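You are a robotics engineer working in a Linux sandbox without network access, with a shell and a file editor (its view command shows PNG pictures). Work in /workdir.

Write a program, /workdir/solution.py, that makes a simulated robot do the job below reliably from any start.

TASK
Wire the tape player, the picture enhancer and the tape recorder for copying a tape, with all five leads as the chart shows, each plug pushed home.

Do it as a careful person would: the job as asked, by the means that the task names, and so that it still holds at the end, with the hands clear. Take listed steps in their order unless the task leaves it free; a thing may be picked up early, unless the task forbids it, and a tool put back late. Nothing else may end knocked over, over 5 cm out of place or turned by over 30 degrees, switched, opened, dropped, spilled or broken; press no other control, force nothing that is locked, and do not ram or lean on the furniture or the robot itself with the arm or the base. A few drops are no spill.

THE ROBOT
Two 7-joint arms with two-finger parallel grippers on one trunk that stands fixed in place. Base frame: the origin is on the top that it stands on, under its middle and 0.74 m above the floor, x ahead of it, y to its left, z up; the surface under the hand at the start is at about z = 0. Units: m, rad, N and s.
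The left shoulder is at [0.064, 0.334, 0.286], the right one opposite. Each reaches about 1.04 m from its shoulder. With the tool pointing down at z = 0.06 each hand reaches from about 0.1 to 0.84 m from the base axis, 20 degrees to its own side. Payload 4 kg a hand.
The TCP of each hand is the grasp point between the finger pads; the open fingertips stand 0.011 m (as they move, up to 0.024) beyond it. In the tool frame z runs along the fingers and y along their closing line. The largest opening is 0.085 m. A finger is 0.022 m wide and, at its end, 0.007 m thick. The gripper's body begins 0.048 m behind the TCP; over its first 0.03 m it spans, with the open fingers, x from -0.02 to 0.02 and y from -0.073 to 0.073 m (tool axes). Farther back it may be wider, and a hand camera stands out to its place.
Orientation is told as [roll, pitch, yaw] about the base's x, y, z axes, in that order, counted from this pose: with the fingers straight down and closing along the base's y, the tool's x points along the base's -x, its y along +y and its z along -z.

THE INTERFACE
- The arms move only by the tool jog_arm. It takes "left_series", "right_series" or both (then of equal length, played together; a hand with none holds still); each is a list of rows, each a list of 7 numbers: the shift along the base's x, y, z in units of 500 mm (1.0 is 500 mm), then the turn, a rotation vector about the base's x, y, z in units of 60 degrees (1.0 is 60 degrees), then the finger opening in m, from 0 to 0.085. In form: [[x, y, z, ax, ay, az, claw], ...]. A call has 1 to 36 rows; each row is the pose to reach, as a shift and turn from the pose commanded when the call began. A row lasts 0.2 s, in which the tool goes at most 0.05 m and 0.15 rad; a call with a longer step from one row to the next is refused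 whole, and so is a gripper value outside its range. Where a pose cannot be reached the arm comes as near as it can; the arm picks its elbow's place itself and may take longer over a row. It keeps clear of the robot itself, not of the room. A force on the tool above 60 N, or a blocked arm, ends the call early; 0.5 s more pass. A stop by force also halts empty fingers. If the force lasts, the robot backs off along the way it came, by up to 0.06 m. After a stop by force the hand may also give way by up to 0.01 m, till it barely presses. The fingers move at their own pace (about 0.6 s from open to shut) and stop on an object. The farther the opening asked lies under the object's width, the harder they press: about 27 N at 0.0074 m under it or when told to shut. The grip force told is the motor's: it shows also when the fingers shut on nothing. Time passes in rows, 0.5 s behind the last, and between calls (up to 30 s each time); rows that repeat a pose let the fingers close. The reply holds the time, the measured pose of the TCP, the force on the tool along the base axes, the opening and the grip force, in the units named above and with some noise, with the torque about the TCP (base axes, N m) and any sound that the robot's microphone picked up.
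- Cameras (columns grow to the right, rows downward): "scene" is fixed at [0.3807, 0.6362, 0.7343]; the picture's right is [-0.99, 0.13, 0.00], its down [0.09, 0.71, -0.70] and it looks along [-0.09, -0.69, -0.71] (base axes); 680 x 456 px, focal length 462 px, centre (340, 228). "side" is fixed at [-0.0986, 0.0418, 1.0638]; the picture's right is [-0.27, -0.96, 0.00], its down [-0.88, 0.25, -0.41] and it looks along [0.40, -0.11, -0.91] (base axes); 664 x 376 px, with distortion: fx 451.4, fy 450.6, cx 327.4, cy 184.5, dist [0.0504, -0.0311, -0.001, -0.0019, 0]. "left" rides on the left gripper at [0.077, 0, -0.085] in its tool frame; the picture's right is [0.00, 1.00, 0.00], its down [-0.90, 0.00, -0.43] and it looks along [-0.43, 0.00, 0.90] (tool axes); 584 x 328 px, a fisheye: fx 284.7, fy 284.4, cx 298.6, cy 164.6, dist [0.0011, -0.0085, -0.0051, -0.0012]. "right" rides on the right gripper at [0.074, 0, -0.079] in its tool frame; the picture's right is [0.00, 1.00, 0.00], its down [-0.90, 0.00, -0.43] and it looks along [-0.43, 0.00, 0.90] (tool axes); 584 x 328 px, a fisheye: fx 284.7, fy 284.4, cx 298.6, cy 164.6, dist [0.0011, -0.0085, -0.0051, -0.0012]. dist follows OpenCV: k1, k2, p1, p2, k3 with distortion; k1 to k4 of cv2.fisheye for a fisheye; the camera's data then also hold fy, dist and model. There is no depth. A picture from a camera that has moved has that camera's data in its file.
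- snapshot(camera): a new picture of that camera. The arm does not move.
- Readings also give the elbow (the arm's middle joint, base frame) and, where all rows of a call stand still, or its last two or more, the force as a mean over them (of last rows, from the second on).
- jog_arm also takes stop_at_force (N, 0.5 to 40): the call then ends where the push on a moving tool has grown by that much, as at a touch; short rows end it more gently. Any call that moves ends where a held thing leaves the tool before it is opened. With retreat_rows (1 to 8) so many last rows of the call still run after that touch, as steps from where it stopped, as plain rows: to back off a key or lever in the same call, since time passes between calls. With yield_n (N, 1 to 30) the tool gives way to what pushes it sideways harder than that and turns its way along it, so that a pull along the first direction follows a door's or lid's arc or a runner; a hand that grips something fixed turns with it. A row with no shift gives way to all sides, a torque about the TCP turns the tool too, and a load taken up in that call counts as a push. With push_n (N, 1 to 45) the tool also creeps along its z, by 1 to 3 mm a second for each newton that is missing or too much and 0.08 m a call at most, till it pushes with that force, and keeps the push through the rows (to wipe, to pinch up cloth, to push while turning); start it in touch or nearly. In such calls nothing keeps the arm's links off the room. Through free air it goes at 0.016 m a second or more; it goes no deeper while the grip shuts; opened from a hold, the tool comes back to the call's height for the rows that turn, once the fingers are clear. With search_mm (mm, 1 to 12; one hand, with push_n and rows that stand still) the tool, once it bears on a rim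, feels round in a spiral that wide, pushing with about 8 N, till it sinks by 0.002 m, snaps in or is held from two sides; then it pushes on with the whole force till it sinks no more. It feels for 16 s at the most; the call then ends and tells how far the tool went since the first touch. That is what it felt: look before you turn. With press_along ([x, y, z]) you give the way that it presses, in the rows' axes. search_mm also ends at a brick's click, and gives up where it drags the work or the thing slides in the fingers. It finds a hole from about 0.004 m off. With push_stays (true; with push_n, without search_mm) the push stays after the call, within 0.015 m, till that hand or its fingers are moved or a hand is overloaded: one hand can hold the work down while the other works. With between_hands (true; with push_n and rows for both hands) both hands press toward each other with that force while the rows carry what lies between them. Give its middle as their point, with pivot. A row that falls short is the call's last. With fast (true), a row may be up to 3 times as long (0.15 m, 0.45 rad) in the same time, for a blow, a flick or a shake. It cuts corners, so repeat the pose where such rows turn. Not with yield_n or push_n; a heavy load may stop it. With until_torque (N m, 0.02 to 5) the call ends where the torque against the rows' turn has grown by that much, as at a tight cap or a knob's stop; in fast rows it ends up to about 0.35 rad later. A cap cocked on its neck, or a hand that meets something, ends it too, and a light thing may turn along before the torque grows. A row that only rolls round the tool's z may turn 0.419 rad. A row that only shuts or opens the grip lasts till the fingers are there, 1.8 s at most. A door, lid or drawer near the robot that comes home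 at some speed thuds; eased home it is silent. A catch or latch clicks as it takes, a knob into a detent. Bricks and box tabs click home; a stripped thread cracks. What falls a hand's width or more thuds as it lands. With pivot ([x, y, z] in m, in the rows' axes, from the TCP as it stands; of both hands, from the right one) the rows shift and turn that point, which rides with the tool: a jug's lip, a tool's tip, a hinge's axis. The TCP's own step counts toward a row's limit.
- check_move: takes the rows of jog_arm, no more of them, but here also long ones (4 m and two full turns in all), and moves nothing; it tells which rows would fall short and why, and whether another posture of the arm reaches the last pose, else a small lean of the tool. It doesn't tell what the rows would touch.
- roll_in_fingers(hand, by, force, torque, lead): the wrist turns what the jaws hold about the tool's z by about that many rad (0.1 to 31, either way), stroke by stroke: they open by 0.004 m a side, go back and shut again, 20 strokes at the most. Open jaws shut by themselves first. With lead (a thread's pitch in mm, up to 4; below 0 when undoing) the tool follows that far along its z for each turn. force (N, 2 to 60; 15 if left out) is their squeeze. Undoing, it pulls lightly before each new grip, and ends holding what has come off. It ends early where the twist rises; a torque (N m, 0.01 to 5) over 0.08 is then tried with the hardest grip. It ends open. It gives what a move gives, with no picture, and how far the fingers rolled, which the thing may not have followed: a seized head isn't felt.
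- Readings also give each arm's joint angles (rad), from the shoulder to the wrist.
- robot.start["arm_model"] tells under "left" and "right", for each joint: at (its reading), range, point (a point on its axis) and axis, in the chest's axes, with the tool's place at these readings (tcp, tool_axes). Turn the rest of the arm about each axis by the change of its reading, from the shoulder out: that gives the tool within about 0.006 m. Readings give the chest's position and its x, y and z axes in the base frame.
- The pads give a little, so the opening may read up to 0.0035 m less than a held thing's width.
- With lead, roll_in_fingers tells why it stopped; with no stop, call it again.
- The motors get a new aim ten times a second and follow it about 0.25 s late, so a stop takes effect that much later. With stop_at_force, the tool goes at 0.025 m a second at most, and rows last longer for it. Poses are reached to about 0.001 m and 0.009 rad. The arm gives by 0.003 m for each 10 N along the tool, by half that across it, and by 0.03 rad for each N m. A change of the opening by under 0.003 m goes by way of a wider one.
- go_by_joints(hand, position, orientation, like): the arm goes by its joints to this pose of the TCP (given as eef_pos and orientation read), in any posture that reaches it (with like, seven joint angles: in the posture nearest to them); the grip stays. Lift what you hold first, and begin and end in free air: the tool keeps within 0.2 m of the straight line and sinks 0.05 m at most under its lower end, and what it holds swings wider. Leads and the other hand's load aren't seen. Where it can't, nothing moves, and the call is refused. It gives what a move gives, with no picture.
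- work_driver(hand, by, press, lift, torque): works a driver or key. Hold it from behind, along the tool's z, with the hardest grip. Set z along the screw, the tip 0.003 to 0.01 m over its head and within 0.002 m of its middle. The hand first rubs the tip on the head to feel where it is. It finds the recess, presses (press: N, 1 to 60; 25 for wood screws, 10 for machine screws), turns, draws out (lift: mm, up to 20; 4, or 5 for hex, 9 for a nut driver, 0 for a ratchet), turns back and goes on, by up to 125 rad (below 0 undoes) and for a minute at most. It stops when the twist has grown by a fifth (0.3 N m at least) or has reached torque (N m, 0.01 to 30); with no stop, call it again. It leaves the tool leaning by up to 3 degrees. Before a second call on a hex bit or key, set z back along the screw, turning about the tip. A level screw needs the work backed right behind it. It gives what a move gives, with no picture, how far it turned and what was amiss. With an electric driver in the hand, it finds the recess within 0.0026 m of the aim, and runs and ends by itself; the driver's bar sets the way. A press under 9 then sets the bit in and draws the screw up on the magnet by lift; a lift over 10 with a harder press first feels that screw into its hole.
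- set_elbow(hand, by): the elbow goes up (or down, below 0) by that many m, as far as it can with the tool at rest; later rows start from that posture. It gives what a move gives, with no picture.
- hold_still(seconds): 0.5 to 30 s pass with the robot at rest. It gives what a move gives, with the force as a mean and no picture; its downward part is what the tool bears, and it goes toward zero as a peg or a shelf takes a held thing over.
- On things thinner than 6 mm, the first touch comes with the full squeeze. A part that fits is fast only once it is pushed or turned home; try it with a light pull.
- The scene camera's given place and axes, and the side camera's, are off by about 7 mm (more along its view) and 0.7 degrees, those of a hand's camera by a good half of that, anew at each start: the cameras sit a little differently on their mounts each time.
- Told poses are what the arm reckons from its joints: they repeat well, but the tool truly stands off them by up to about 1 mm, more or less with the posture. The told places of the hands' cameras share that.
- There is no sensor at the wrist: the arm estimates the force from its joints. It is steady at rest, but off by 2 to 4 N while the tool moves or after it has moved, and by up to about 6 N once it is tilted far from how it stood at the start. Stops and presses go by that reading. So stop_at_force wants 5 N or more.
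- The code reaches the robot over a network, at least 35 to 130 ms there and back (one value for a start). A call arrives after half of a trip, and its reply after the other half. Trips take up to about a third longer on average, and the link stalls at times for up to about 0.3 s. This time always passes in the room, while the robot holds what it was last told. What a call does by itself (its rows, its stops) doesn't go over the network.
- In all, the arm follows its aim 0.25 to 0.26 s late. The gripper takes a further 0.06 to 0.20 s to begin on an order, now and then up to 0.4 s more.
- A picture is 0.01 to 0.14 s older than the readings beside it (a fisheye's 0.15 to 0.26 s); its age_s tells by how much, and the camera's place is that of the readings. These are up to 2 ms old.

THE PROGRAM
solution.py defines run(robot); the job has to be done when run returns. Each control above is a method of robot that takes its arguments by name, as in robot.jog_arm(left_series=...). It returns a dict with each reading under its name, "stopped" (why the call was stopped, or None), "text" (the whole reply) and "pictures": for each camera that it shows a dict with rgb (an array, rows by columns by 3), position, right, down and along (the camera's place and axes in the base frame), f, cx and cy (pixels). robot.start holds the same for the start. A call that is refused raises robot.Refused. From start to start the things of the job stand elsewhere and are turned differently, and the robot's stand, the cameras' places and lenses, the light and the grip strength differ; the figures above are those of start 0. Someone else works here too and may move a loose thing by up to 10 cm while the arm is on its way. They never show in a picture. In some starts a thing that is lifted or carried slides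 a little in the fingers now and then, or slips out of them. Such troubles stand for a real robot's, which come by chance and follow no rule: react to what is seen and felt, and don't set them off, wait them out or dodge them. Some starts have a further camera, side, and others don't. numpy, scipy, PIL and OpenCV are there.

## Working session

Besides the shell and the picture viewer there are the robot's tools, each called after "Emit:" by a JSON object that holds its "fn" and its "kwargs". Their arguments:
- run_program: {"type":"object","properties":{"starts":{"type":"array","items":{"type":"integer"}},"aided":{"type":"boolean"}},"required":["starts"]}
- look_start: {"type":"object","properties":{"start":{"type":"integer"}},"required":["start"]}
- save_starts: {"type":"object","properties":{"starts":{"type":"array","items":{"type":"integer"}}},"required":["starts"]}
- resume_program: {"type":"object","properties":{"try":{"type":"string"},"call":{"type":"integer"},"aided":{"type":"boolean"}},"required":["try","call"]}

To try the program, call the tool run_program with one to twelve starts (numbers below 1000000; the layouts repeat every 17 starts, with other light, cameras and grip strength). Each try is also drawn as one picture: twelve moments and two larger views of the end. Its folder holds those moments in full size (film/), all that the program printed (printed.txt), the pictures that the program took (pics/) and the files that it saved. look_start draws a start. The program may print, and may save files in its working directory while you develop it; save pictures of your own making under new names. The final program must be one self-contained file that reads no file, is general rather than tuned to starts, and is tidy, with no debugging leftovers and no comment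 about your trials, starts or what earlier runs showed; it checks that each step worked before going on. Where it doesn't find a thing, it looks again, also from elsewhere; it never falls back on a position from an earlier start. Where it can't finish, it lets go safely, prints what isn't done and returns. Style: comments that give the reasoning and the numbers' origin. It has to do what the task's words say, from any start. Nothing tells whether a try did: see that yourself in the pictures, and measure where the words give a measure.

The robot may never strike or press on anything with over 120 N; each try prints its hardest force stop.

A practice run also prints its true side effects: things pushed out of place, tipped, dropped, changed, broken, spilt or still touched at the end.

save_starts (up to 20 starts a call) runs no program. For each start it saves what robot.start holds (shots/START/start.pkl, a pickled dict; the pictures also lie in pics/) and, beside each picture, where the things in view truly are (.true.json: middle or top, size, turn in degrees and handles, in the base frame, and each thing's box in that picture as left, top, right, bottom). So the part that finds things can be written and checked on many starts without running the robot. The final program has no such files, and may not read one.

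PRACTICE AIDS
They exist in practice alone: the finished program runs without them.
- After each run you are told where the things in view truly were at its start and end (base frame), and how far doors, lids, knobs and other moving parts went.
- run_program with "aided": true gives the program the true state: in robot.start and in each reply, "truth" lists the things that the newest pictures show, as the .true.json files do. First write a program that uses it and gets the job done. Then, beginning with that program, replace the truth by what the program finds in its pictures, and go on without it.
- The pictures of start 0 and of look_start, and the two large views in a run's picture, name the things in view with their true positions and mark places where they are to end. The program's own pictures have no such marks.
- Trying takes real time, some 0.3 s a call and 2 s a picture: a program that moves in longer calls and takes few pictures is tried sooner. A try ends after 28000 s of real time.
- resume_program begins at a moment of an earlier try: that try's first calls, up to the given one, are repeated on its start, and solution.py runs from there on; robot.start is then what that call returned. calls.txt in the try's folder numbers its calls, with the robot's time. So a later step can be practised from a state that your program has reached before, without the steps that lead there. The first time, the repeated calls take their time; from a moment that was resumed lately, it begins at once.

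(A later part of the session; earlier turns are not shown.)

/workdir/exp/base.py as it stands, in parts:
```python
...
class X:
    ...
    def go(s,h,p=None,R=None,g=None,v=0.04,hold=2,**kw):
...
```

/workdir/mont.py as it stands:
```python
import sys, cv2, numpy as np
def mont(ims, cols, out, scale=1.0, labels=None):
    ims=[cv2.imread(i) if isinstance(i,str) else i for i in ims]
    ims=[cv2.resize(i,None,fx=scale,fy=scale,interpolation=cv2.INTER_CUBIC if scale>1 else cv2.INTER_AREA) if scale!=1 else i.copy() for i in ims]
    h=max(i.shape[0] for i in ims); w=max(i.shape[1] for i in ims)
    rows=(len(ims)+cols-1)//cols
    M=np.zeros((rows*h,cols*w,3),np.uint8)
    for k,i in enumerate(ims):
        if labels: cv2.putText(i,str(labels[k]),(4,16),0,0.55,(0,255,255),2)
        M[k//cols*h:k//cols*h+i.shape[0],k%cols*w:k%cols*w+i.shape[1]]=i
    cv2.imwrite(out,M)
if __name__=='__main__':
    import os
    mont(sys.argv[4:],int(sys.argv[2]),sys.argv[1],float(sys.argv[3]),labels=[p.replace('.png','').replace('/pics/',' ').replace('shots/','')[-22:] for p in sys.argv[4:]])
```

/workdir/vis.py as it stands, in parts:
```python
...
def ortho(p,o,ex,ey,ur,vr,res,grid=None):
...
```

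View /workdir/tmp/a.png

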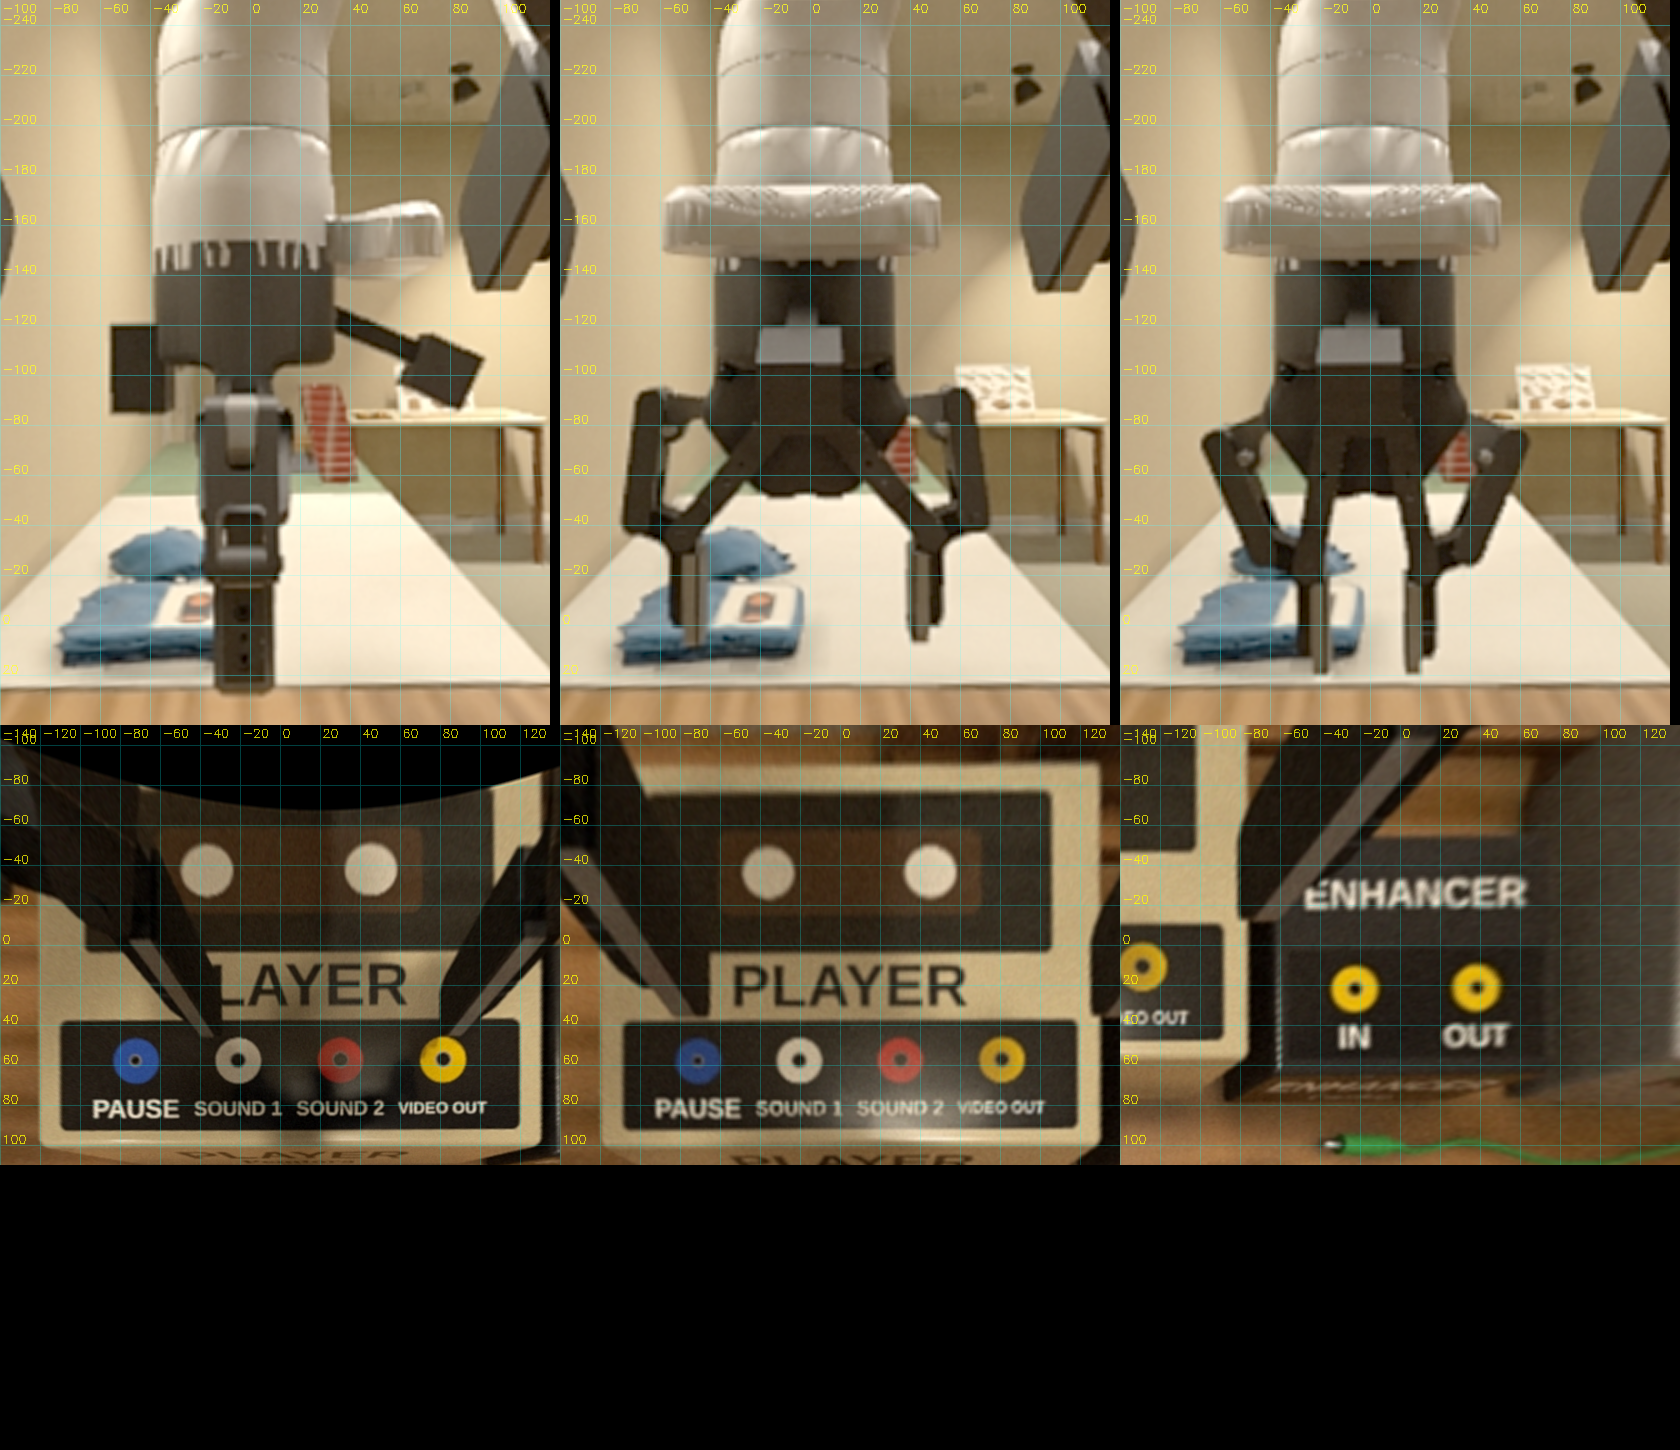

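```bash
cd /workdir; python3 -c "
from vis import *
ims=[]
for s in range(17):
    st=pickle.load(open(f'shots/{s}/start.pkl','rb'))
    im=ortho(st['pictures']['right'],[0,0,0],[0,-1,0],[-1,0,0],(-.1,0.9),(-.85,-.15),0.0022,0.1); ims.append((255*(im/255.)**0.7).astype(np.uint8))
for s,c in ((12,'side'),(16,'side'),(7,'scene')):
    st=pickle.load(open(f'shots/{s}/start.pkl','rb'))
    ims.append(ortho(st['pictures'][c],[0,0,0],[0,-1,0],[-1,0,0],(-.8,0.8),(-.85,.25),0.0036,0.2))
mont(ims,4,'tmp/a.png',labels=list(range(17))+[12,16,7])
ims=[]
for s,c in ((2,'side'),(9,'side'),(3,'side'),(15,'side'),(17,'scene'),(5,'side')):
    st=pickle.load(open(f'shots/{s}/start.pkl','rb'))
    ims.append(ortho(st['pictures'][c],[0,0,0],[1,0,0],[0,0,-1],(-.45,0.25),(-1.3,.05),0.0022,0.1))
mont(ims,6,'tmp/b.png')
"
```

```text
(no output)
```

View /workdir/tmp/a.png

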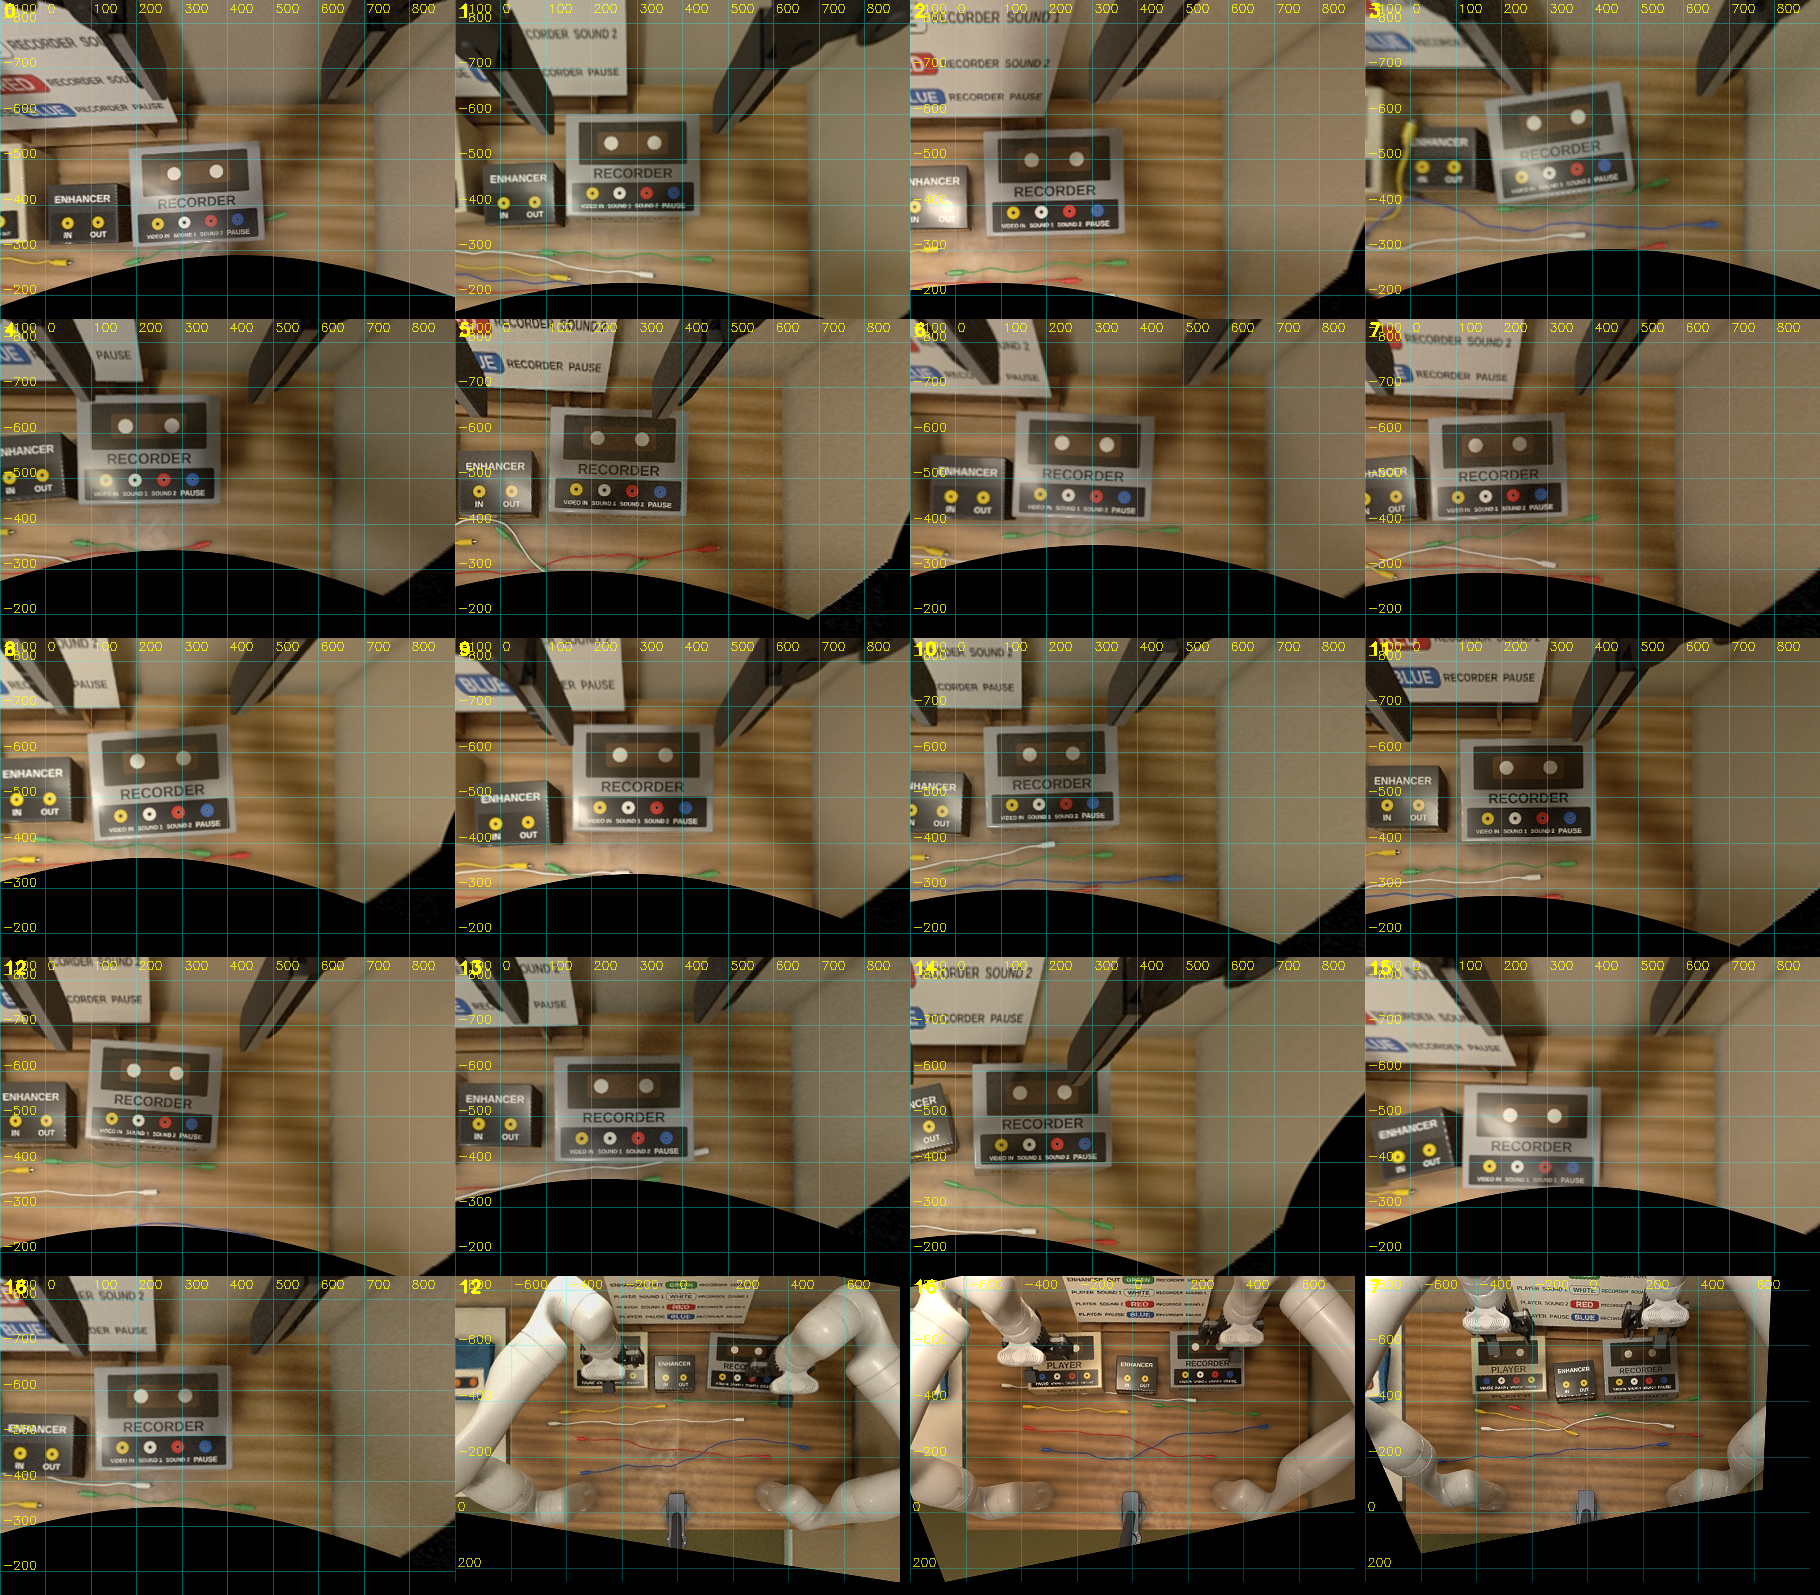

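View /workdir/tmp/b.png

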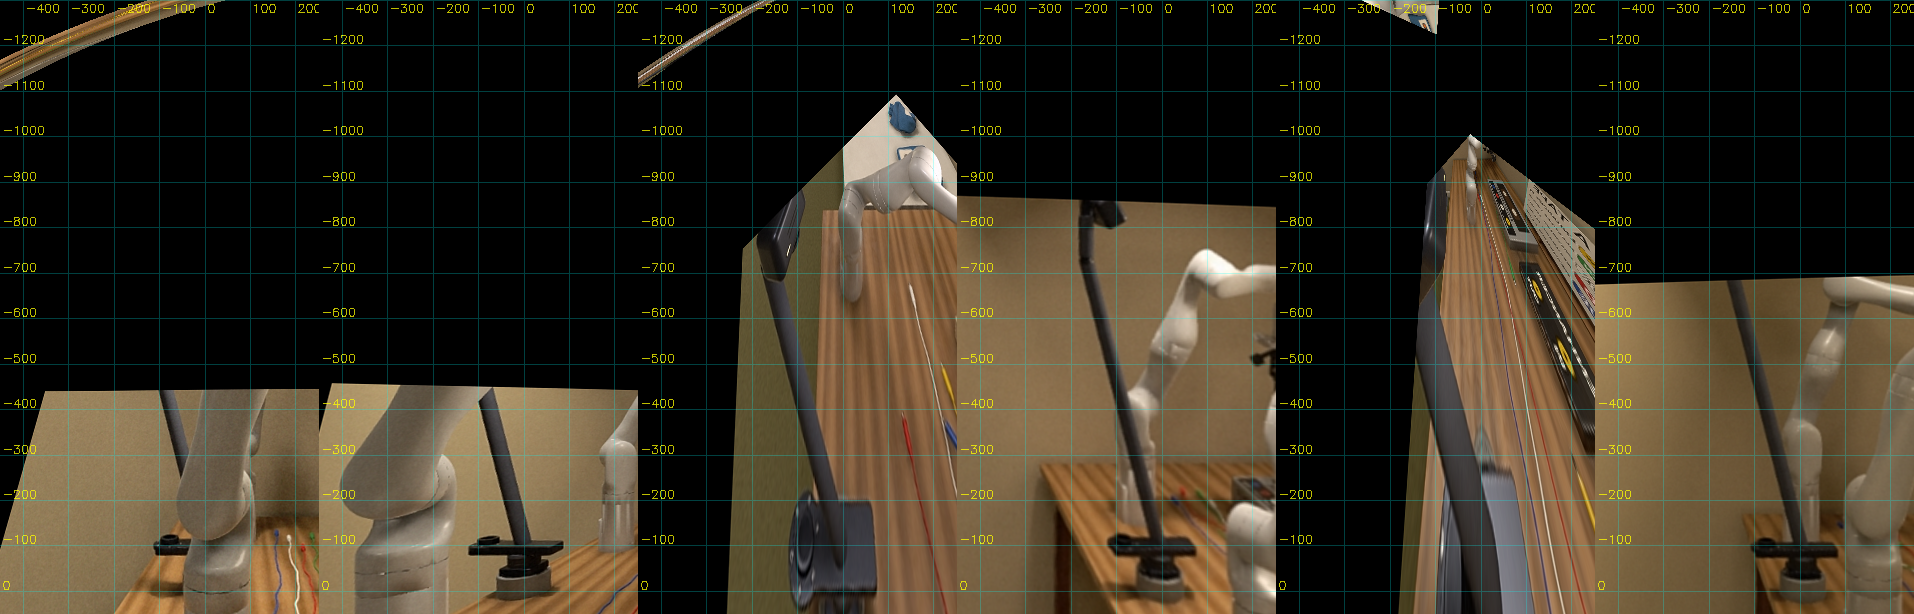

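```bash
cd /workdir; cat > src/00_head.py <<'E'
"""Wires the tape player, the picture enhancer and the tape recorder as the chart shows."""
import itertools
from dataclasses import dataclass

import cv2
import numpy as np
from scipy import ndimage
from scipy.optimize import least_squares
from scipy.spatial import cKDTree
from scipy.spatial.transform import Rotation

HANDS = ("left", "right")
OTHER = {"left": "right", "right": "left"}
EX, EY, EZ = np.eye(3)
FINGERS_DOWN = np.diag([-1.0, 1.0, -1.0])  # the tool's axes at orientation [0, 0, 0]

# The chart, line by line: the lead's colour and the two sockets that it joins.
CHART = {
    "yellow": (("player", "VIDEO OUT"), ("enhancer", "IN")),
    "green": (("enhancer", "OUT"), ("recorder", "VIDEO IN")),
    "white": (("player", "SOUND 1"), ("recorder", "SOUND 1")),
    "red": (("player", "SOUND 2"), ("recorder", "SOUND 2")),
    "blue": (("player", "PAUSE"), ("recorder", "PAUSE")),
}

# The devices as measured (m): depth, width and height; and for each labelled socket the colour
# of its ring and how far it lies to the left of the middle. All sockets are holes in the top.
DEVICES = {
    "player": ((0.19, 0.25, 0.075), {"PAUSE": ("blue", 0.075), "SOUND 1": ("white", 0.025),
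                                     "SOUND 2": ("red", -0.025), "VIDEO OUT": ("yellow", -0.075)}),
    "recorder": ((0.19, 0.25, 0.075), {"VIDEO IN": ("yellow", 0.075), "SOUND 1": ("white", 0.025),
                                       "SOUND 2": ("red", -0.025), "PAUSE": ("blue", -0.075)}),
    "enhancer": ((0.12, 0.14, 0.060), {"IN": ("yellow", 0.03), "OUT": ("yellow", -0.03)}),
}
SOCKET_INSET = 0.040   # from a device's front to its row of sockets
RING_RADIUS = 0.011
E
cat > src/10_geom.py <<'E'


# ---------------------------------------------------------------------------------------------
# Geometry
# ---------------------------------------------------------------------------------------------

def norm(v):
    return np.linalg.norm(v, axis=-1)


def unit(v):
    v = np.asarray(v, float)
    return v / np.maximum(norm(v), 1e-12)[..., None]


def turn(rotvec):
    return Rotation.from_rotvec(rotvec).as_matrix()


def rotvec(matrix):
    return Rotation.from_matrix(matrix).as_rotvec()


def level(angle):
    """The level direction at this angle from the base's x."""
    return np.array([np.cos(angle), np.sin(angle), 0.0])


def heading(v):
    return np.arctan2(v[1], v[0])


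def wrap(angle):
    return (angle + np.pi) % (2 * np.pi) - np.pi


def ramp(value, zero, one):
    """0 at `zero`, 1 at `one`, linear in between and flat outside."""
    return np.clip((value - zero) / (one - zero), 0, 1)


def pose(position, axes):
    result = np.eye(4)
    result[:3, :3], result[:3, 3] = axes, position
    return result


def shifted(frame, shift):
    return pose(frame[:3, 3] + shift, frame[:3, :3])


def outward(frame, points):
    """Points given in a frame, in the frame's parent."""
    return np.asarray(points) @ frame[:3, :3].T + frame[:3, 3]


def inward(frame, points):
    """Points given in a frame's parent, in the frame."""
    return (np.asarray(points) - frame[:3, 3]) @ frame[:3, :3]


def steps_through(poses, step=0.04, angle=0.13):
    """Poses from the first (left out) through all others, in steps that a row allows."""
    result = []
    for a, b in zip(poses, poses[1:]):
        shift, swing = b[:3, 3] - a[:3, 3], rotvec(b[:3, :3] @ a[:3, :3].T)
        count = int(max(1, np.ceil(norm(shift) / step), np.ceil(norm(swing) / angle)))
        result += [pose(a[:3, 3] + shift * k / count, turn(swing * k / count) @ a[:3, :3])
                   for k in range(1, count + 1)]
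    return result


def box_distance(points, half):
    """Signed distance from a box that is centred on the origin."""
    x, y, z = (np.abs(points[..., i]) - half[i] for i in range(3))
    outside = np.sqrt(np.maximum(x, 0) ** 2 + np.maximum(y, 0) ** 2 + np.maximum(z, 0) ** 2)
    return outside + np.minimum(np.maximum(np.maximum(x, y), z), 0)


def segment_distance(points, a, b):
    a, b = np.asarray(a, float), np.asarray(b, float)
    share = np.clip((points - a) @ (b - a) / max((b - a) @ (b - a), 1e-12), 0, 1)
    return norm(points - a - share[..., None] * (b - a))
E
cat > src/20_arm.py <<'E'


# ---------------------------------------------------------------------------------------------
# The robot's shape and kinematics
# ---------------------------------------------------------------------------------------------

PAD_END = 0.0238       # how far the nearly shut fingertips stand beyond the TCP
PAD_HALF = 0.011       # half a finger's width
PAD_THICK = 0.007


def hand_balls(gap):
    """The nearly shut hand as balls (x, y, z, radius) in tool axes, after its outline."""
    balls = []
    for sx, sy in itertools.product((-1, 1), (-1, 1)):
        balls += [(sx * x, sy * y, z, r) for x, y, z, r in (
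            (0.0080, gap / 2 + 0.0035, 0.0205, 0.0037),        # fingertip
            (0.0060, gap / 2 + 0.0060, 0.0110, 0.0065),        # finger
            (0.0060, gap / 2 + 0.0060, -0.0020, 0.0068),
            (0.0080, gap / 2 + 0.0080, -0.0200, 0.0100),       # its two hinges
            (0.0050, gap / 2 + 0.0230, -0.0250, 0.0100),
            (0.0080, gap / 2 + 0.0060, -0.0400, 0.0120),       # inner link
            (0.0030, gap / 4 + 0.0350, -0.0470, 0.0130),       # outer link
            (0.0030, gap / 6 + 0.0490, -0.0680, 0.0140))]      # knuckle
    for sy in (-1, 1):
        balls += [(0.0, sy * 0.022, -0.072, 0.024),            # palm
                  (-0.042, sy * 0.010, -0.094, 0.016),         # box on the back of the hand
                  (-0.042, sy * 0.010, -0.110, 0.016),
                  (0.063, sy * 0.030, -0.153, 0.022)]          # housing on the wrist
    balls += [(0.063, 0.0, -0.153, 0.022), (0.080, 0.0, -0.097, 0.026)]   # ... and the camera
    balls += [(0.0, 0.0, z, 0.041) for z in (-0.115, -0.15, -0.185, -0.22)]
    return np.array(balls)


class Arm:
    """One arm's kinematics, for many postures at a time."""

    # The links as balls: (joints before it, between which joints, share of the way, radius).
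    LINKS = ([(1, 0, 1, s, 0.052) for s in (-0.9, -0.45, 0.0, 0.45)] + [(1, 0, 1, 1.0, 0.072)]
             + [(2, 1, 3, s, 0.058) for s in (0.2, 0.35, 0.5, 0.65, 0.8)] + [(3, 1, 3, 1.0, 0.072)]
             + [(4, 3, 5, s, 0.052) for s in (0.25, 0.45, 0.65, 0.82)] + [(5, 3, 5, 1.0, 0.058)]
             + [(6, 5, 6, 0.3, 0.050)])
    COLUMN = 5   # so many of these balls make up the column that carries the shoulder

    def __init__(self, model, chest):
        self.at = np.array(model["at"])
        self.low, self.high = np.array(model["range"]).T
        self.points = outward(chest, model["point"])
        self.axes = unit(np.array(model["axis"]) @ chest[:3, :3].T)
        self.tool = chest @ pose(model["tcp"], turn(rotvec(np.array(model["tool_axes"]).T)))
        self.skew = np.array([np.cross(np.eye(3), a) for a in self.axes])
        self.radii = np.array([link[4] for link in self.LINKS])

    def forward(self, q):
        """For postures q (n x 7): a point on each joint's axis, the axes and the tool's pose."""
        n = len(q)
        axes, origin = np.tile(np.eye(3), (n, 1, 1)), np.zeros((n, 3))
        points, directions = np.empty((n, 7, 3)), np.empty((n, 7, 3))
        for i in range(7):
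            points[:, i], directions[:, i] = axes @ self.points[i] + origin, axes @ self.axes[i]
            angle, k = (q[:, i] - self.at[i])[:, None, None], self.skew[i]
            axes = axes @ (np.eye(3) + np.sin(angle) * k + (1 - np.cos(angle)) * (k @ k))
            origin = points[:, i] - axes @ self.points[i]
        tool = np.tile(np.eye(4), (n, 1, 1))
        tool[:, :3, :3], tool[:, :3, 3] = axes @ self.tool[:3, :3], axes @ self.tool[:3, 3] + origin
        return points, directions, tool

    def follow(self, q, goal, rounds):
        """Goes toward the goal poses with the least joint motion, as the real arm does.
        Gives the postures and what is left to go."""
        goal = np.broadcast_to(goal, (len(q), 4, 4))
        for done in range(rounds + 1):
            points, directions, tool = self.forward(q)
            swing = 0.5 * np.cross(tool[:, :3, :3], goal[:, :3, :3], axis=1).sum(2)
            error = np.concatenate([goal[:, :3, 3] - tool[:, :3, 3], 0.3 * swing], 1)
            if done == rounds:
                return q, np.abs(tool - goal).max((1, 2))
            jac = np.concatenate([np.cross(directions, tool[:, None, :3, 3] - points),
                                  0.3 * directions], 2)
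            gram = jac.transpose(0, 2, 1) @ jac + 1e-5 * np.eye(6)
            step = (jac @ np.linalg.solve(gram, error[..., None]))[..., 0]
            q = q + step / np.maximum(1, np.abs(step).max(1, keepdims=True) / 0.5)

    def slack(self, q):
        """How far the joint that is nearest to its end is from it."""
        return np.minimum(q - self.low, self.high - q).min(-1)

    def postures(self, goals):
        """Postures with the elbow up that reach the goals: (index of the goal, posture)."""
        seeds = []
        for goal in goals:
            wrist = goal[:3, 3] - goal[:3, 2] * norm(self.tool[:3, 3] - self.points[5])
            facing = heading(wrist - self.points[0]) * np.sign(self.axes[0][2])
            seeds += [(facing + swivel, 0.5 + 0.2 * abs(swivel), 1.3 * swivel, 1.7, roll, bend, 0)
                      for swivel in (-1.3, -0.8, -0.4, 0, 0.4, 0.8, 1.3)
                      for roll, bend in ((0, 1.0), (0, -0.8), (1.5, 1.0), (-1.5, 1.0))]
        index = np.repeat(np.arange(len(goals)), len(seeds) // len(goals))
        q, goals = np.array(seeds), np.array(goals)[index]
        _, directions, tool = self.forward(q)
        q[:, 6] = np.arctan2((np.cross(tool[:, :3, 1], goals[:, :3, 1]) * directions[:, 6]).sum(1),
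                             (tool[:, :3, 1] * goals[:, :3, 1]).sum(1))
        q, left = self.follow(q, goals, 14)
        q = wrap(q)
        good = (left < 1e-3) & (self.slack(q) > 0)
        index, q = index[good], q[good]
        _, distinct = np.unique(np.c_[index, np.round(q / 0.5)], axis=0, return_index=True)
        return index[distinct], q[distinct]

    def link_centres(self, points):
        return np.stack([points[:, a] + s * (points[:, b] - points[:, a])
                         for _, a, b, s, _ in self.LINKS], 1)
E
cat > lib.py <<'E'
import glob,pickle,time,sys,json
for f in sorted(glob.glob('/workdir/src/*.py')): exec(compile(open(f).read(),f,'exec'))
np.set_printoptions(precision=4,suppress=True,linewidth=170)
from mont import mont
def start(s): return pickle.load(open(f'/workdir/shots/{s}/start.pkl','rb'))
E
cat > k1.py <<'E'
from lib import *
st=start(12)
arms={h:Arm(st['arm_model'][h],pose([0,0,0.2858],np.eye(3))) for h in HANDS}
def ins(sock,alpha,az,cam):
    # hand lies toward az, elevated by alpha
    z=-(level(az)*np.cos(alpha)+EZ*np.sin(alpha)); x=unit(EZ-z*z[2])*cam
    return pose(sock+EZ*0.015-z*0.018,np.c_[x,np.cross(z,x),z])
azs=np.arange(45,316,15)
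print(' '*34,' '.join('%3d'%a for a in azs))
t=time.time()
for x0,y0 in((0.34,-0.09),(0.35,0.05),(0.40,0.1),(0.47,0.0),(0.47,-0.1)):
  for nm,dy in(('Pb',0.30),('Py',0.15),('E',0),('Ry',-0.16),('Rb',-0.31)):
    for h in HANDS:
      for al,cam in((28,1),):
        G=[ins(np.array([x0,y0+dy,0.075]),np.radians(al),np.radians(a),cam) for a in azs]
        i,q=arms[h].postures(G); P,_,T=arms[h].forward(q); C=arms[h].link_centres(P)[:,5:]; r=arms[h].radii[5:]
        hb=hand_balls(0.02)[32:]; C=np.concatenate([C,np.einsum('nij,mj->nmi',T[:,:3,:3],hb[:,:3])+T[:,None,:3,3]],1); r=np.r_[r,hb[:,3]]
        d=np.minimum(C[...,1]-(y0-0.63),C[...,2]); d=np.minimum(d,x0+0.19-C[...,0])
        d=np.minimum(d,segment_distance(C,(0,0,.1),(-.17,0,.73))-0.02);d=np.minimum(d,box_distance(C-[-.02,0,.05],(.1,.04,.06)))
        yo=-0.33 if h=='left' else 0.33
        d=np.minimum(d,segment_distance(C,(0.06,yo,0),(0.06,yo,0.3))-0.07)
        d[:,8:]=np.minimum(d[:,8:],segment_distance(C[:,8:],(0.06,-yo,0),(0.06,-yo,0.3))-0.06)
        c=(d-r).min(1); s=arms[h].slack(q)
        row=[max([s[k] for k in np.where((i==j)&(c>0.02))[0]],default=0) for j in range(len(G))]
        if max(row)>0: print('%.2f %5.2f %-3s %-5s %d %2d          '%(x0,y0,nm,h,al,cam)[:34].ljust(34),' '.join('%3d'%(100*v) if v else '  .' for v in row))
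print(time.time()-t)
E
sed -i 's/print(.%.2f %5.2f %-3s %-5s %d %2d          .%(x0,y0,nm,h,al,cam)\[:34\].ljust(34)/print(("%.2f %5.2f %-3s %-5s %d %2d"%(x0,y0,nm,h,al,cam)).ljust(34)/' k1.py; python3 k1.py
```

```text
                                    45  60  75  90 105 120 135 150 165 180 195 210 225 240 255 270 285 300 315
0.34 -0.09 Pb  left  28  1           .   .  50  30   8   .   .   .   .   .   .  10  18  42  66  71  52   .   .
0.34 -0.09 Pb  right 28  1           .   .   .   .   .   .   .   .   .   .  74  51  35  27  31  45  67   .   .
0.34 -0.09 Py  left  28  1           .   .  39  15   .   .   .   .   .  10   .  34  45  71  48  25   7   .   .
0.34 -0.09 Py  right 28  1           .   .   .   .   2   .   .   .  74  48   .   4   .   .   .  20  44   .   .
0.34 -0.09 E   left  28  1           .   .  46  24   4   .   .  13   .  58  74   .   .   .   .   .   .   .   .
0.34 -0.09 E   right 28  1           .   .  17  35  57  74  37  47   .   2   .   .   .   .   .  13  39   .   .
0.34 -0.09 Ry  left  28  1           .   .  75  54  41  39  48  64  89   .   .   .   .   .   .   .   .   .   .
0.34 -0.09 Ry  right 28  1           .   .  63  71  53  30  19   .   .   .   .   .   .   .  13  22  31   .   .
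0.34 -0.09 Rb  left  28  1           .   . 111  97  87  88  99   .   .   .   .   .   .   .   .   .   .   .   .
0.34 -0.09 Rb  right 28  1           .   .  53  34  18   .   .   .   .   .   .   .  12   .   .   .   .   .   .
0.35  0.05 Pb  left  28  1           .   .  78  62  43  23   2   .   .   .   .   .   .  12  29  47  65   .   .
0.35  0.05 Pb  right 28  1           .   .   .   .   .   .   .   .   .   .   .   .  82  72  72  84 105   .   .
0.35  0.05 Py  left  28  1           .   .  52  31   9   .   .   .   .   .   .  13  32  32  70  68  48   .   .
0.35  0.05 Py  right 28  1           .   .   .   .   .   .   .   .   .   .  70  48  33  26  30  45  67   .   .
0.35  0.05 E   left  28  1           .   .  42  18   .   .   .   .   .  14  36  39  49  69  44  21   2   .   .
0.35  0.05 E   right 28  1           .   .   .   .   6  33   .   .  70  45  22   1   .   .   1  22  46   .   .
0.35  0.05 Ry  left  28  1           .   .  53  29  11   2   5  20  41  65   .   .   .   .   .   .   .   .   .
0.35  0.05 Ry  right 28  1           .   .  22  41  63  62  33  41  17   .   .   .   .   .   .  17  22   .   .
0.35  0.05 Rb  left  28  1           .   .  81  59  46  43  51  68   .   .   .   .   .   .   .   .   .   .   .
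0.35  0.05 Rb  right 28  1           .   .  65  70  52  30  17   .   .   .   .   .   .   .   .   .   .   .   .
0.40  0.10 Pb  left  28  1           .   .  59  83  67  45  23   0   .   .   .   .   .  10  32  50  71   .   .
0.40  0.10 Pb  right 28  1           .   .   .   .   .   .   .   .   .   .   .   . 104  95  97 110 105   .   .
0.40  0.10 Py  left  28  1           .   .  74  53  31   8   .   .   .   .   .   3  24  47  64  80  56   .   .
0.40  0.10 Py  right 28  1           .   .   .   .   .   .   .   .   .   .  90  67  53  47  53  70  93   .   .
0.40  0.10 E   left  28  1           .   .  60  36  11   .   .   .   .   0  24  47  46  88  60  34  11   .   .
0.40  0.10 E   right 28  1           .   .   .   .   .  15   .   .  89  62  39  20  10  10  22  42  67   .   .
0.40  0.10 Ry  left  28  1           .   .  63  39  17   2   .   9  27  50  74  71  64  35   .   .   .   .   .
0.40  0.10 Ry  right 28  1           .   .   .  21  47  60  54  60  34  12   .   .   .   .   8  32  34   .   .
0.40  0.10 Rb  left  28  1           .   .  85  61  44  36  41  54  75   .   .   .   .   .   .   .   .   .   .
0.40  0.10 Rb  right 28  1           .   .  45  68  76  38  36  14   .   .   .   .   .   .   .   .   .   .   .
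0.47  0.00 Pb  left  28  1           .   .  75  83  60  36  11   .   .   .   .   1  24  47  68  88  60   .   .
0.47  0.00 Pb  right 28  1           .   .   .   .   .   .   .   .   .   . 112  91  78  75  83 101 102   .   .
0.47  0.00 Py  left  28  1           .   .  86  62  37  13   .   .   .   .  15  37  62  86  73  44  16   .   .
0.47  0.00 Py  right 28  1           .   .   .   .   .   .  33  83  91  85  61  44  35  37  50  71  97   .   .
0.47  0.00 E   left  28  1           .   .  84  58  34  14   2   3  17  37  60  83  92  57  19   .   .   .   .
0.47  0.00 E   right 28  1           .   .   .   .  19  57  92  83  60  37  16   3   2  14  33  56  84   .   .
0.47  0.00 Ry  left  28  1           .   .  99  73  52  39  37  47  64  87  92  78  25   .   .   .   .   .   .
0.47  0.00 Ry  right 28  1           .   .  19  47  76  83  61  37  12   .   .   .   .  12  36  36  34   .   .
0.47  0.00 Rb  left  28  1           .   . 102 102  86  78  82  95 110   .   .   .   .   .   .   .   .   .   .
0.47  0.00 Rb  right 28  1           .   .  62  89  66  44  22   .   .   .   .   .  10   .   .   .   .   .   .
0.47 -0.10 Pb  left  28  1           .   .  91  67  43  18   .   .   .   .   2  24  49  71  89  59  32   .   .
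0.47 -0.10 Pb  right 28  1           .   .   .   .   .   .   .  57   . 103  78  59  48  48  60  80 105   .   .
0.47 -0.10 Py  left  28  1           .   .  83  57  32  11   .   .   3  22  44  69  94  74  40   5   .   .   .
0.47 -0.10 Py  right 28  1           .   .   .   .   .  37  76  89  76  51  31  16  12  19  37  60  87   .   .
0.47 -0.10 E   left  28  1           .   .  91  65  43  27  22  29  45  67  94  96  58   3   .   .   .   .   .
0.47 -0.10 E   right 28  1           .   .   .  26  57  89  77  53  30   7   .   .   .  10  32  58  84   .   .
0.47 -0.10 Ry  left  28  1           .   . 106  91  73  64  66  77  98   .   .   .   .   .   .   .   .   .   .
0.47 -0.10 Ry  right 28  1           .   .  49  77  78  55  32  10   .   .   .   .   3  25  47  65  73   .   .
0.47 -0.10 Rb  left  28  1           .   .  83 104 111 110 111 104   .   .   .   .   .   .   .   .   .   .   .
0.47 -0.10 Rb  right 28  1           .   .  87  70  48  25   2   .   .   .   .  11  34   .   .   .   .   .   .
1.3159253597259521
```

```bash
cd /workdir; sed -i 's/for al,cam in((28,1),)/for al,cam in((60,-1),)/; s/((0.34,-0.09),(0.35,0.05),(0.40,0.1),(0.47,0.0),(0.47,-0.1))/((0.34,-0.09),(0.35,0.07),(0.47,0.0))/' k1.py; python3 k1.py | cut -c1-22,35-; cat > k2.py <<'E'
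from lib import *
st=start(12)
arms={h:Arm(st['arm_model'][h],pose([0,0,0.2858],np.eye(3))) for h in HANDS}
def gr(p,alpha,az):
    z=level(az)*np.sin(alpha)-EZ*np.cos(alpha); x=unit(EZ-z*z[2])
    return pose(p-z*0.016+x*0.007,np.c_[x,np.cross(z,x),z])
ys=np.arange(0.55,-0.56,-0.05); y0=0
print('     ',' '.join('%3d'%round(a*100) for a in ys))
for h,az in (('left',90),('left',130),('right',90),('right',-90)):
  print(h,az)
  for x in (0.38,0.32,0.26,0.2,0.14):
        G=[gr(np.array([x,y,0.0065]),np.radians(60),np.radians(az)) for y in ys]
        i,q=arms[h].postures(G); P,_,T=arms[h].forward(q); C=arms[h].link_centres(P)[:,5:]; r=arms[h].radii[5:]
        hb=hand_balls(0.02)[32:]; C=np.concatenate([C,np.einsum('nij,mj->nmi',T[:,:3,:3],hb[:,:3])+T[:,None,:3,3]],1); r=np.r_[r,hb[:,3]]
        d=C[...,1]-(y0-0.63); d=np.minimum(d,0.66-C[...,0])
        d=np.minimum(d,segment_distance(C,(0,0,.1),(-.17,0,.73))-0.02);d=np.minimum(d,box_distance(C-[-.02,0,.05],(.1,.04,.06)))
        yo=-0.33 if h=='left' else 0.33
        d=np.minimum(d,segment_distance(C,(0.06,yo,0),(0.06,yo,0.3))-0.06)
        d[:,8:]=np.minimum(d[:,8:],segment_distance(C[:,8:],(0.06,-yo,0),(0.06,-yo,0.3))-0.06)
        c=(d-r).min(1); s=arms[h].slack(q)
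        row=[max([s[k] for k in np.where((i==j)&(c>0.02))[0]],default=0) for j in range(len(G))]
        print('%.2f '%x,' '.join('%3d'%(100*v) if v else '  .' for v in row))
E
python3 k2.py
```

```text
                        45  60  75  90 105 120 135 150 165 180 195 210 225 240 255 270 285 300 315
0.34 -0.09 Pb  left  6   .  44  32  19   6   .   .   .   .   .   .   7  20  33  45  55  64  71   .
0.34 -0.09 Pb  right 6   .   .   .   .   .  27  53  79 104 109  95  83  75  71  73  78  90 105   .
0.34 -0.09 Py  left  6   .  51  37  24  13   5   2   4  12  22  35  49  62  74  85  81  71  65   .
0.34 -0.09 Py  right 6   .  38  42  51  64  80  99  87  72  58  46  36  30  30  34  42  55  69   .
0.34 -0.09 E   left  6   .  75  61  48  41  37  38  45  55  68  82  96  91  72  56  42  33  29   .
0.34 -0.09 E   right 6   .  70  77  84  77  66  53  40  26  14   4   .   .   1  10  21  34  48   .
0.34 -0.09 Ry  left  6   . 117 101  91  84  84  88  97 110 117   .  64  32   .   .   .   .   .   .
0.34 -0.09 Ry  right 6   .  64  56  46  35  23  11   .   .   .   .   .   .   .   9  22  34  45   .
0.34 -0.09 Rb  left  6   .  65  89  99 109 105  98  83   .   .   .   .   .   .   .   .   .   .   .
0.34 -0.09 Rb  right 6   .  46  35  23  10   .   .   .   .   .   .   .   8  21  33  44  54  62   .
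0.35  0.07 Pb  left  6   .  61  52  41  30  17   4   .   .   .   .   .   .   4  16  29  41  51   .
0.35  0.07 Pb  right 6   .   .   .   .   .   .   .   .   .  42  79  99 103 111 115  99 101  79   .
0.35  0.07 Py  left  6   .  47  35  23  10   .   .   .   .   .   .   7  20  32  44  55  65  72   .
0.35  0.07 Py  right 6   .   .   .   .   .  17  49  74 101 114 100  87  79  76  77  83  95 111   .
0.35  0.07 E   left  6   .  53  39  26  15   6   2   4  10  21  33  47  60  73  83  82  72  65   .
0.35  0.07 E   right 6   .  33  38  48  61  76  96  91  76  62  50  40  35  34  39  47  59  74   .
0.35  0.07 Ry  left  6   .  78  63  51  43  39  40  46  56  69  83  97  91  71  55  41  32  27   .
0.35  0.07 Ry  right 6   .  69  76  86  78  67  55  41  28  15   5   .   .   3  12  24  37  51   .
0.35  0.07 Rb  left  6   . 117 101  91  83  82  86  95 107 119  95  67  38   .   .   .   .   .   .
0.35  0.07 Rb  right 6   .  68  60  51  40  28  15   2   .   .   .   .   .   .  10  23  35  46   .
0.47  0.00 Pb  left  6   .  92  80  67  53  38  26  16  10   9  13  21  33  46  60  73  85  84   .
0.47  0.00 Pb  right 6   .   .   .   .   .   .   .   .  36  76  98 111 109 104 104 108  90  62   .
0.47  0.00 Py  left  6   .  89  74  59  45  34  25  20  20  26  35  48  61  76  89  88  73  60   .
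0.47  0.00 Py  right 6   .   .   .   .   .  40  68  95 119 105  92  84  80  80  87  96 112 109   .
0.47  0.00 E   left  6   . 101  85  70  57  49  44  45  50  60  73  87 101  90  69  52  37  26   .
0.47  0.00 E   right 6   .  26  37  52  69  90 101  87  73  60  50  45  44  49  57  70  85 101   .
0.47  0.00 Ry  left  6   . 108 114  99  89  81  82  87  96 109 117  90  65  34   .   .   .   .   .
0.47  0.00 Ry  right 6   .  62  75  90  86  73  59  45  33  24  19  19  24  33  45  59  74  88   .
0.47  0.00 Rb  left  6   .  56  85 104 101 101 107 107  92  69  16   .   .   .   .   .   .   .   .
0.47  0.00 Rb  right 6   .  86  84  72  58  45  32  20  12   8   9  16  27  39  53  67  80  91   .
0.799757719039917
       55  50  45  40  35  30  25  20  15  10   5   0  -5 -10 -15 -20 -25 -30 -35 -40 -45 -50 -55
left 90
0.38   31  36  43  48  57  68  81  77  63  48  31  10   .   .   .   .   .   .   .   .   .   .   .
0.32   16  20  27  36  43  54  68  80  67  52  36  18   .   .   .   .   .   .   .   .   .   .   .
0.26    .   4  13  22  34  45  57  72  67  54  39  22   1   .   .   .   .   .   .   .   .   .   .
0.20    .   .   0  11  24  38  50  41  36  54  39  25   4   .   .   .   .   .   .   .   .   .   .
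0.14    .   .   .   .   .  32  47   .   .   .   .   .   .   .   .   .   .   .   .   .   .   .   .
left 130
0.38   82  82  82  74  62  54  43  31  20   7   .   .   .   .   .   .   .   .   .   .   .   .   .
0.32   66  67  70  74  75  64  54  43  31  20   7   .   .   .   .   .   .   .   .   .   .   .   .
0.26   47  48  50  55  62  68  60  51  39  28  19   8   .   .   .   .   .   .   .   .   .   .   .
0.20   32  32  36  41  49  54  61  54  44  39  29  21   5   .   .   .   .   .   .   .   .   .   .
0.14   14  15  18  25  33  43  55  56  54  51  44  32  18   .   .   .   .   .   .   .   .   .   .
right 90
0.38   69  87  95 101  97  83  71  60  51  43  37  33  31  30  33  17  18   .   .   .   .   .   .
0.32   83  92  99  99  84  70  57  45  35  27  20  16  14  14  17  23  30   .   .   .   .   .   .
0.26   88  96 102  90  74  59  45  33  21  12   4   .   .   .   1   8  17   .   .   .   .   .   .
0.20   91  99  99  82  66  50  36  22  10   .   .   .   .   .   .   .   5   .   .   .   .   .   .
0.14    .   .   .   .   .  45  29   .   .   .   .   .   .   .   .   .   .   .   .   .   .   .   .
right -90
0.38    .   .   .   .   .   .   .   .   .   .   .  10  31  48  63  77  81  68  57  48  43  36  31
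0.32    .   .   .   .   .   .   .   .   .   .   .  18  36  52  67  80  68  54  43  36  27  20  16
0.26    .   .   .   .   .   .   .   .   .   .   1  22  39  54  67  72  57  45  34  22  12   4   .
0.20    .   .   .   .   .   .   .   .   .   .   4  25  39  54  36  41  50  38  24  11   0   .   .
0.14    .   .   .   .   .   .   .   .   .   .   .   .   .   .   .   .  47  32   .   .   .   .   .
```

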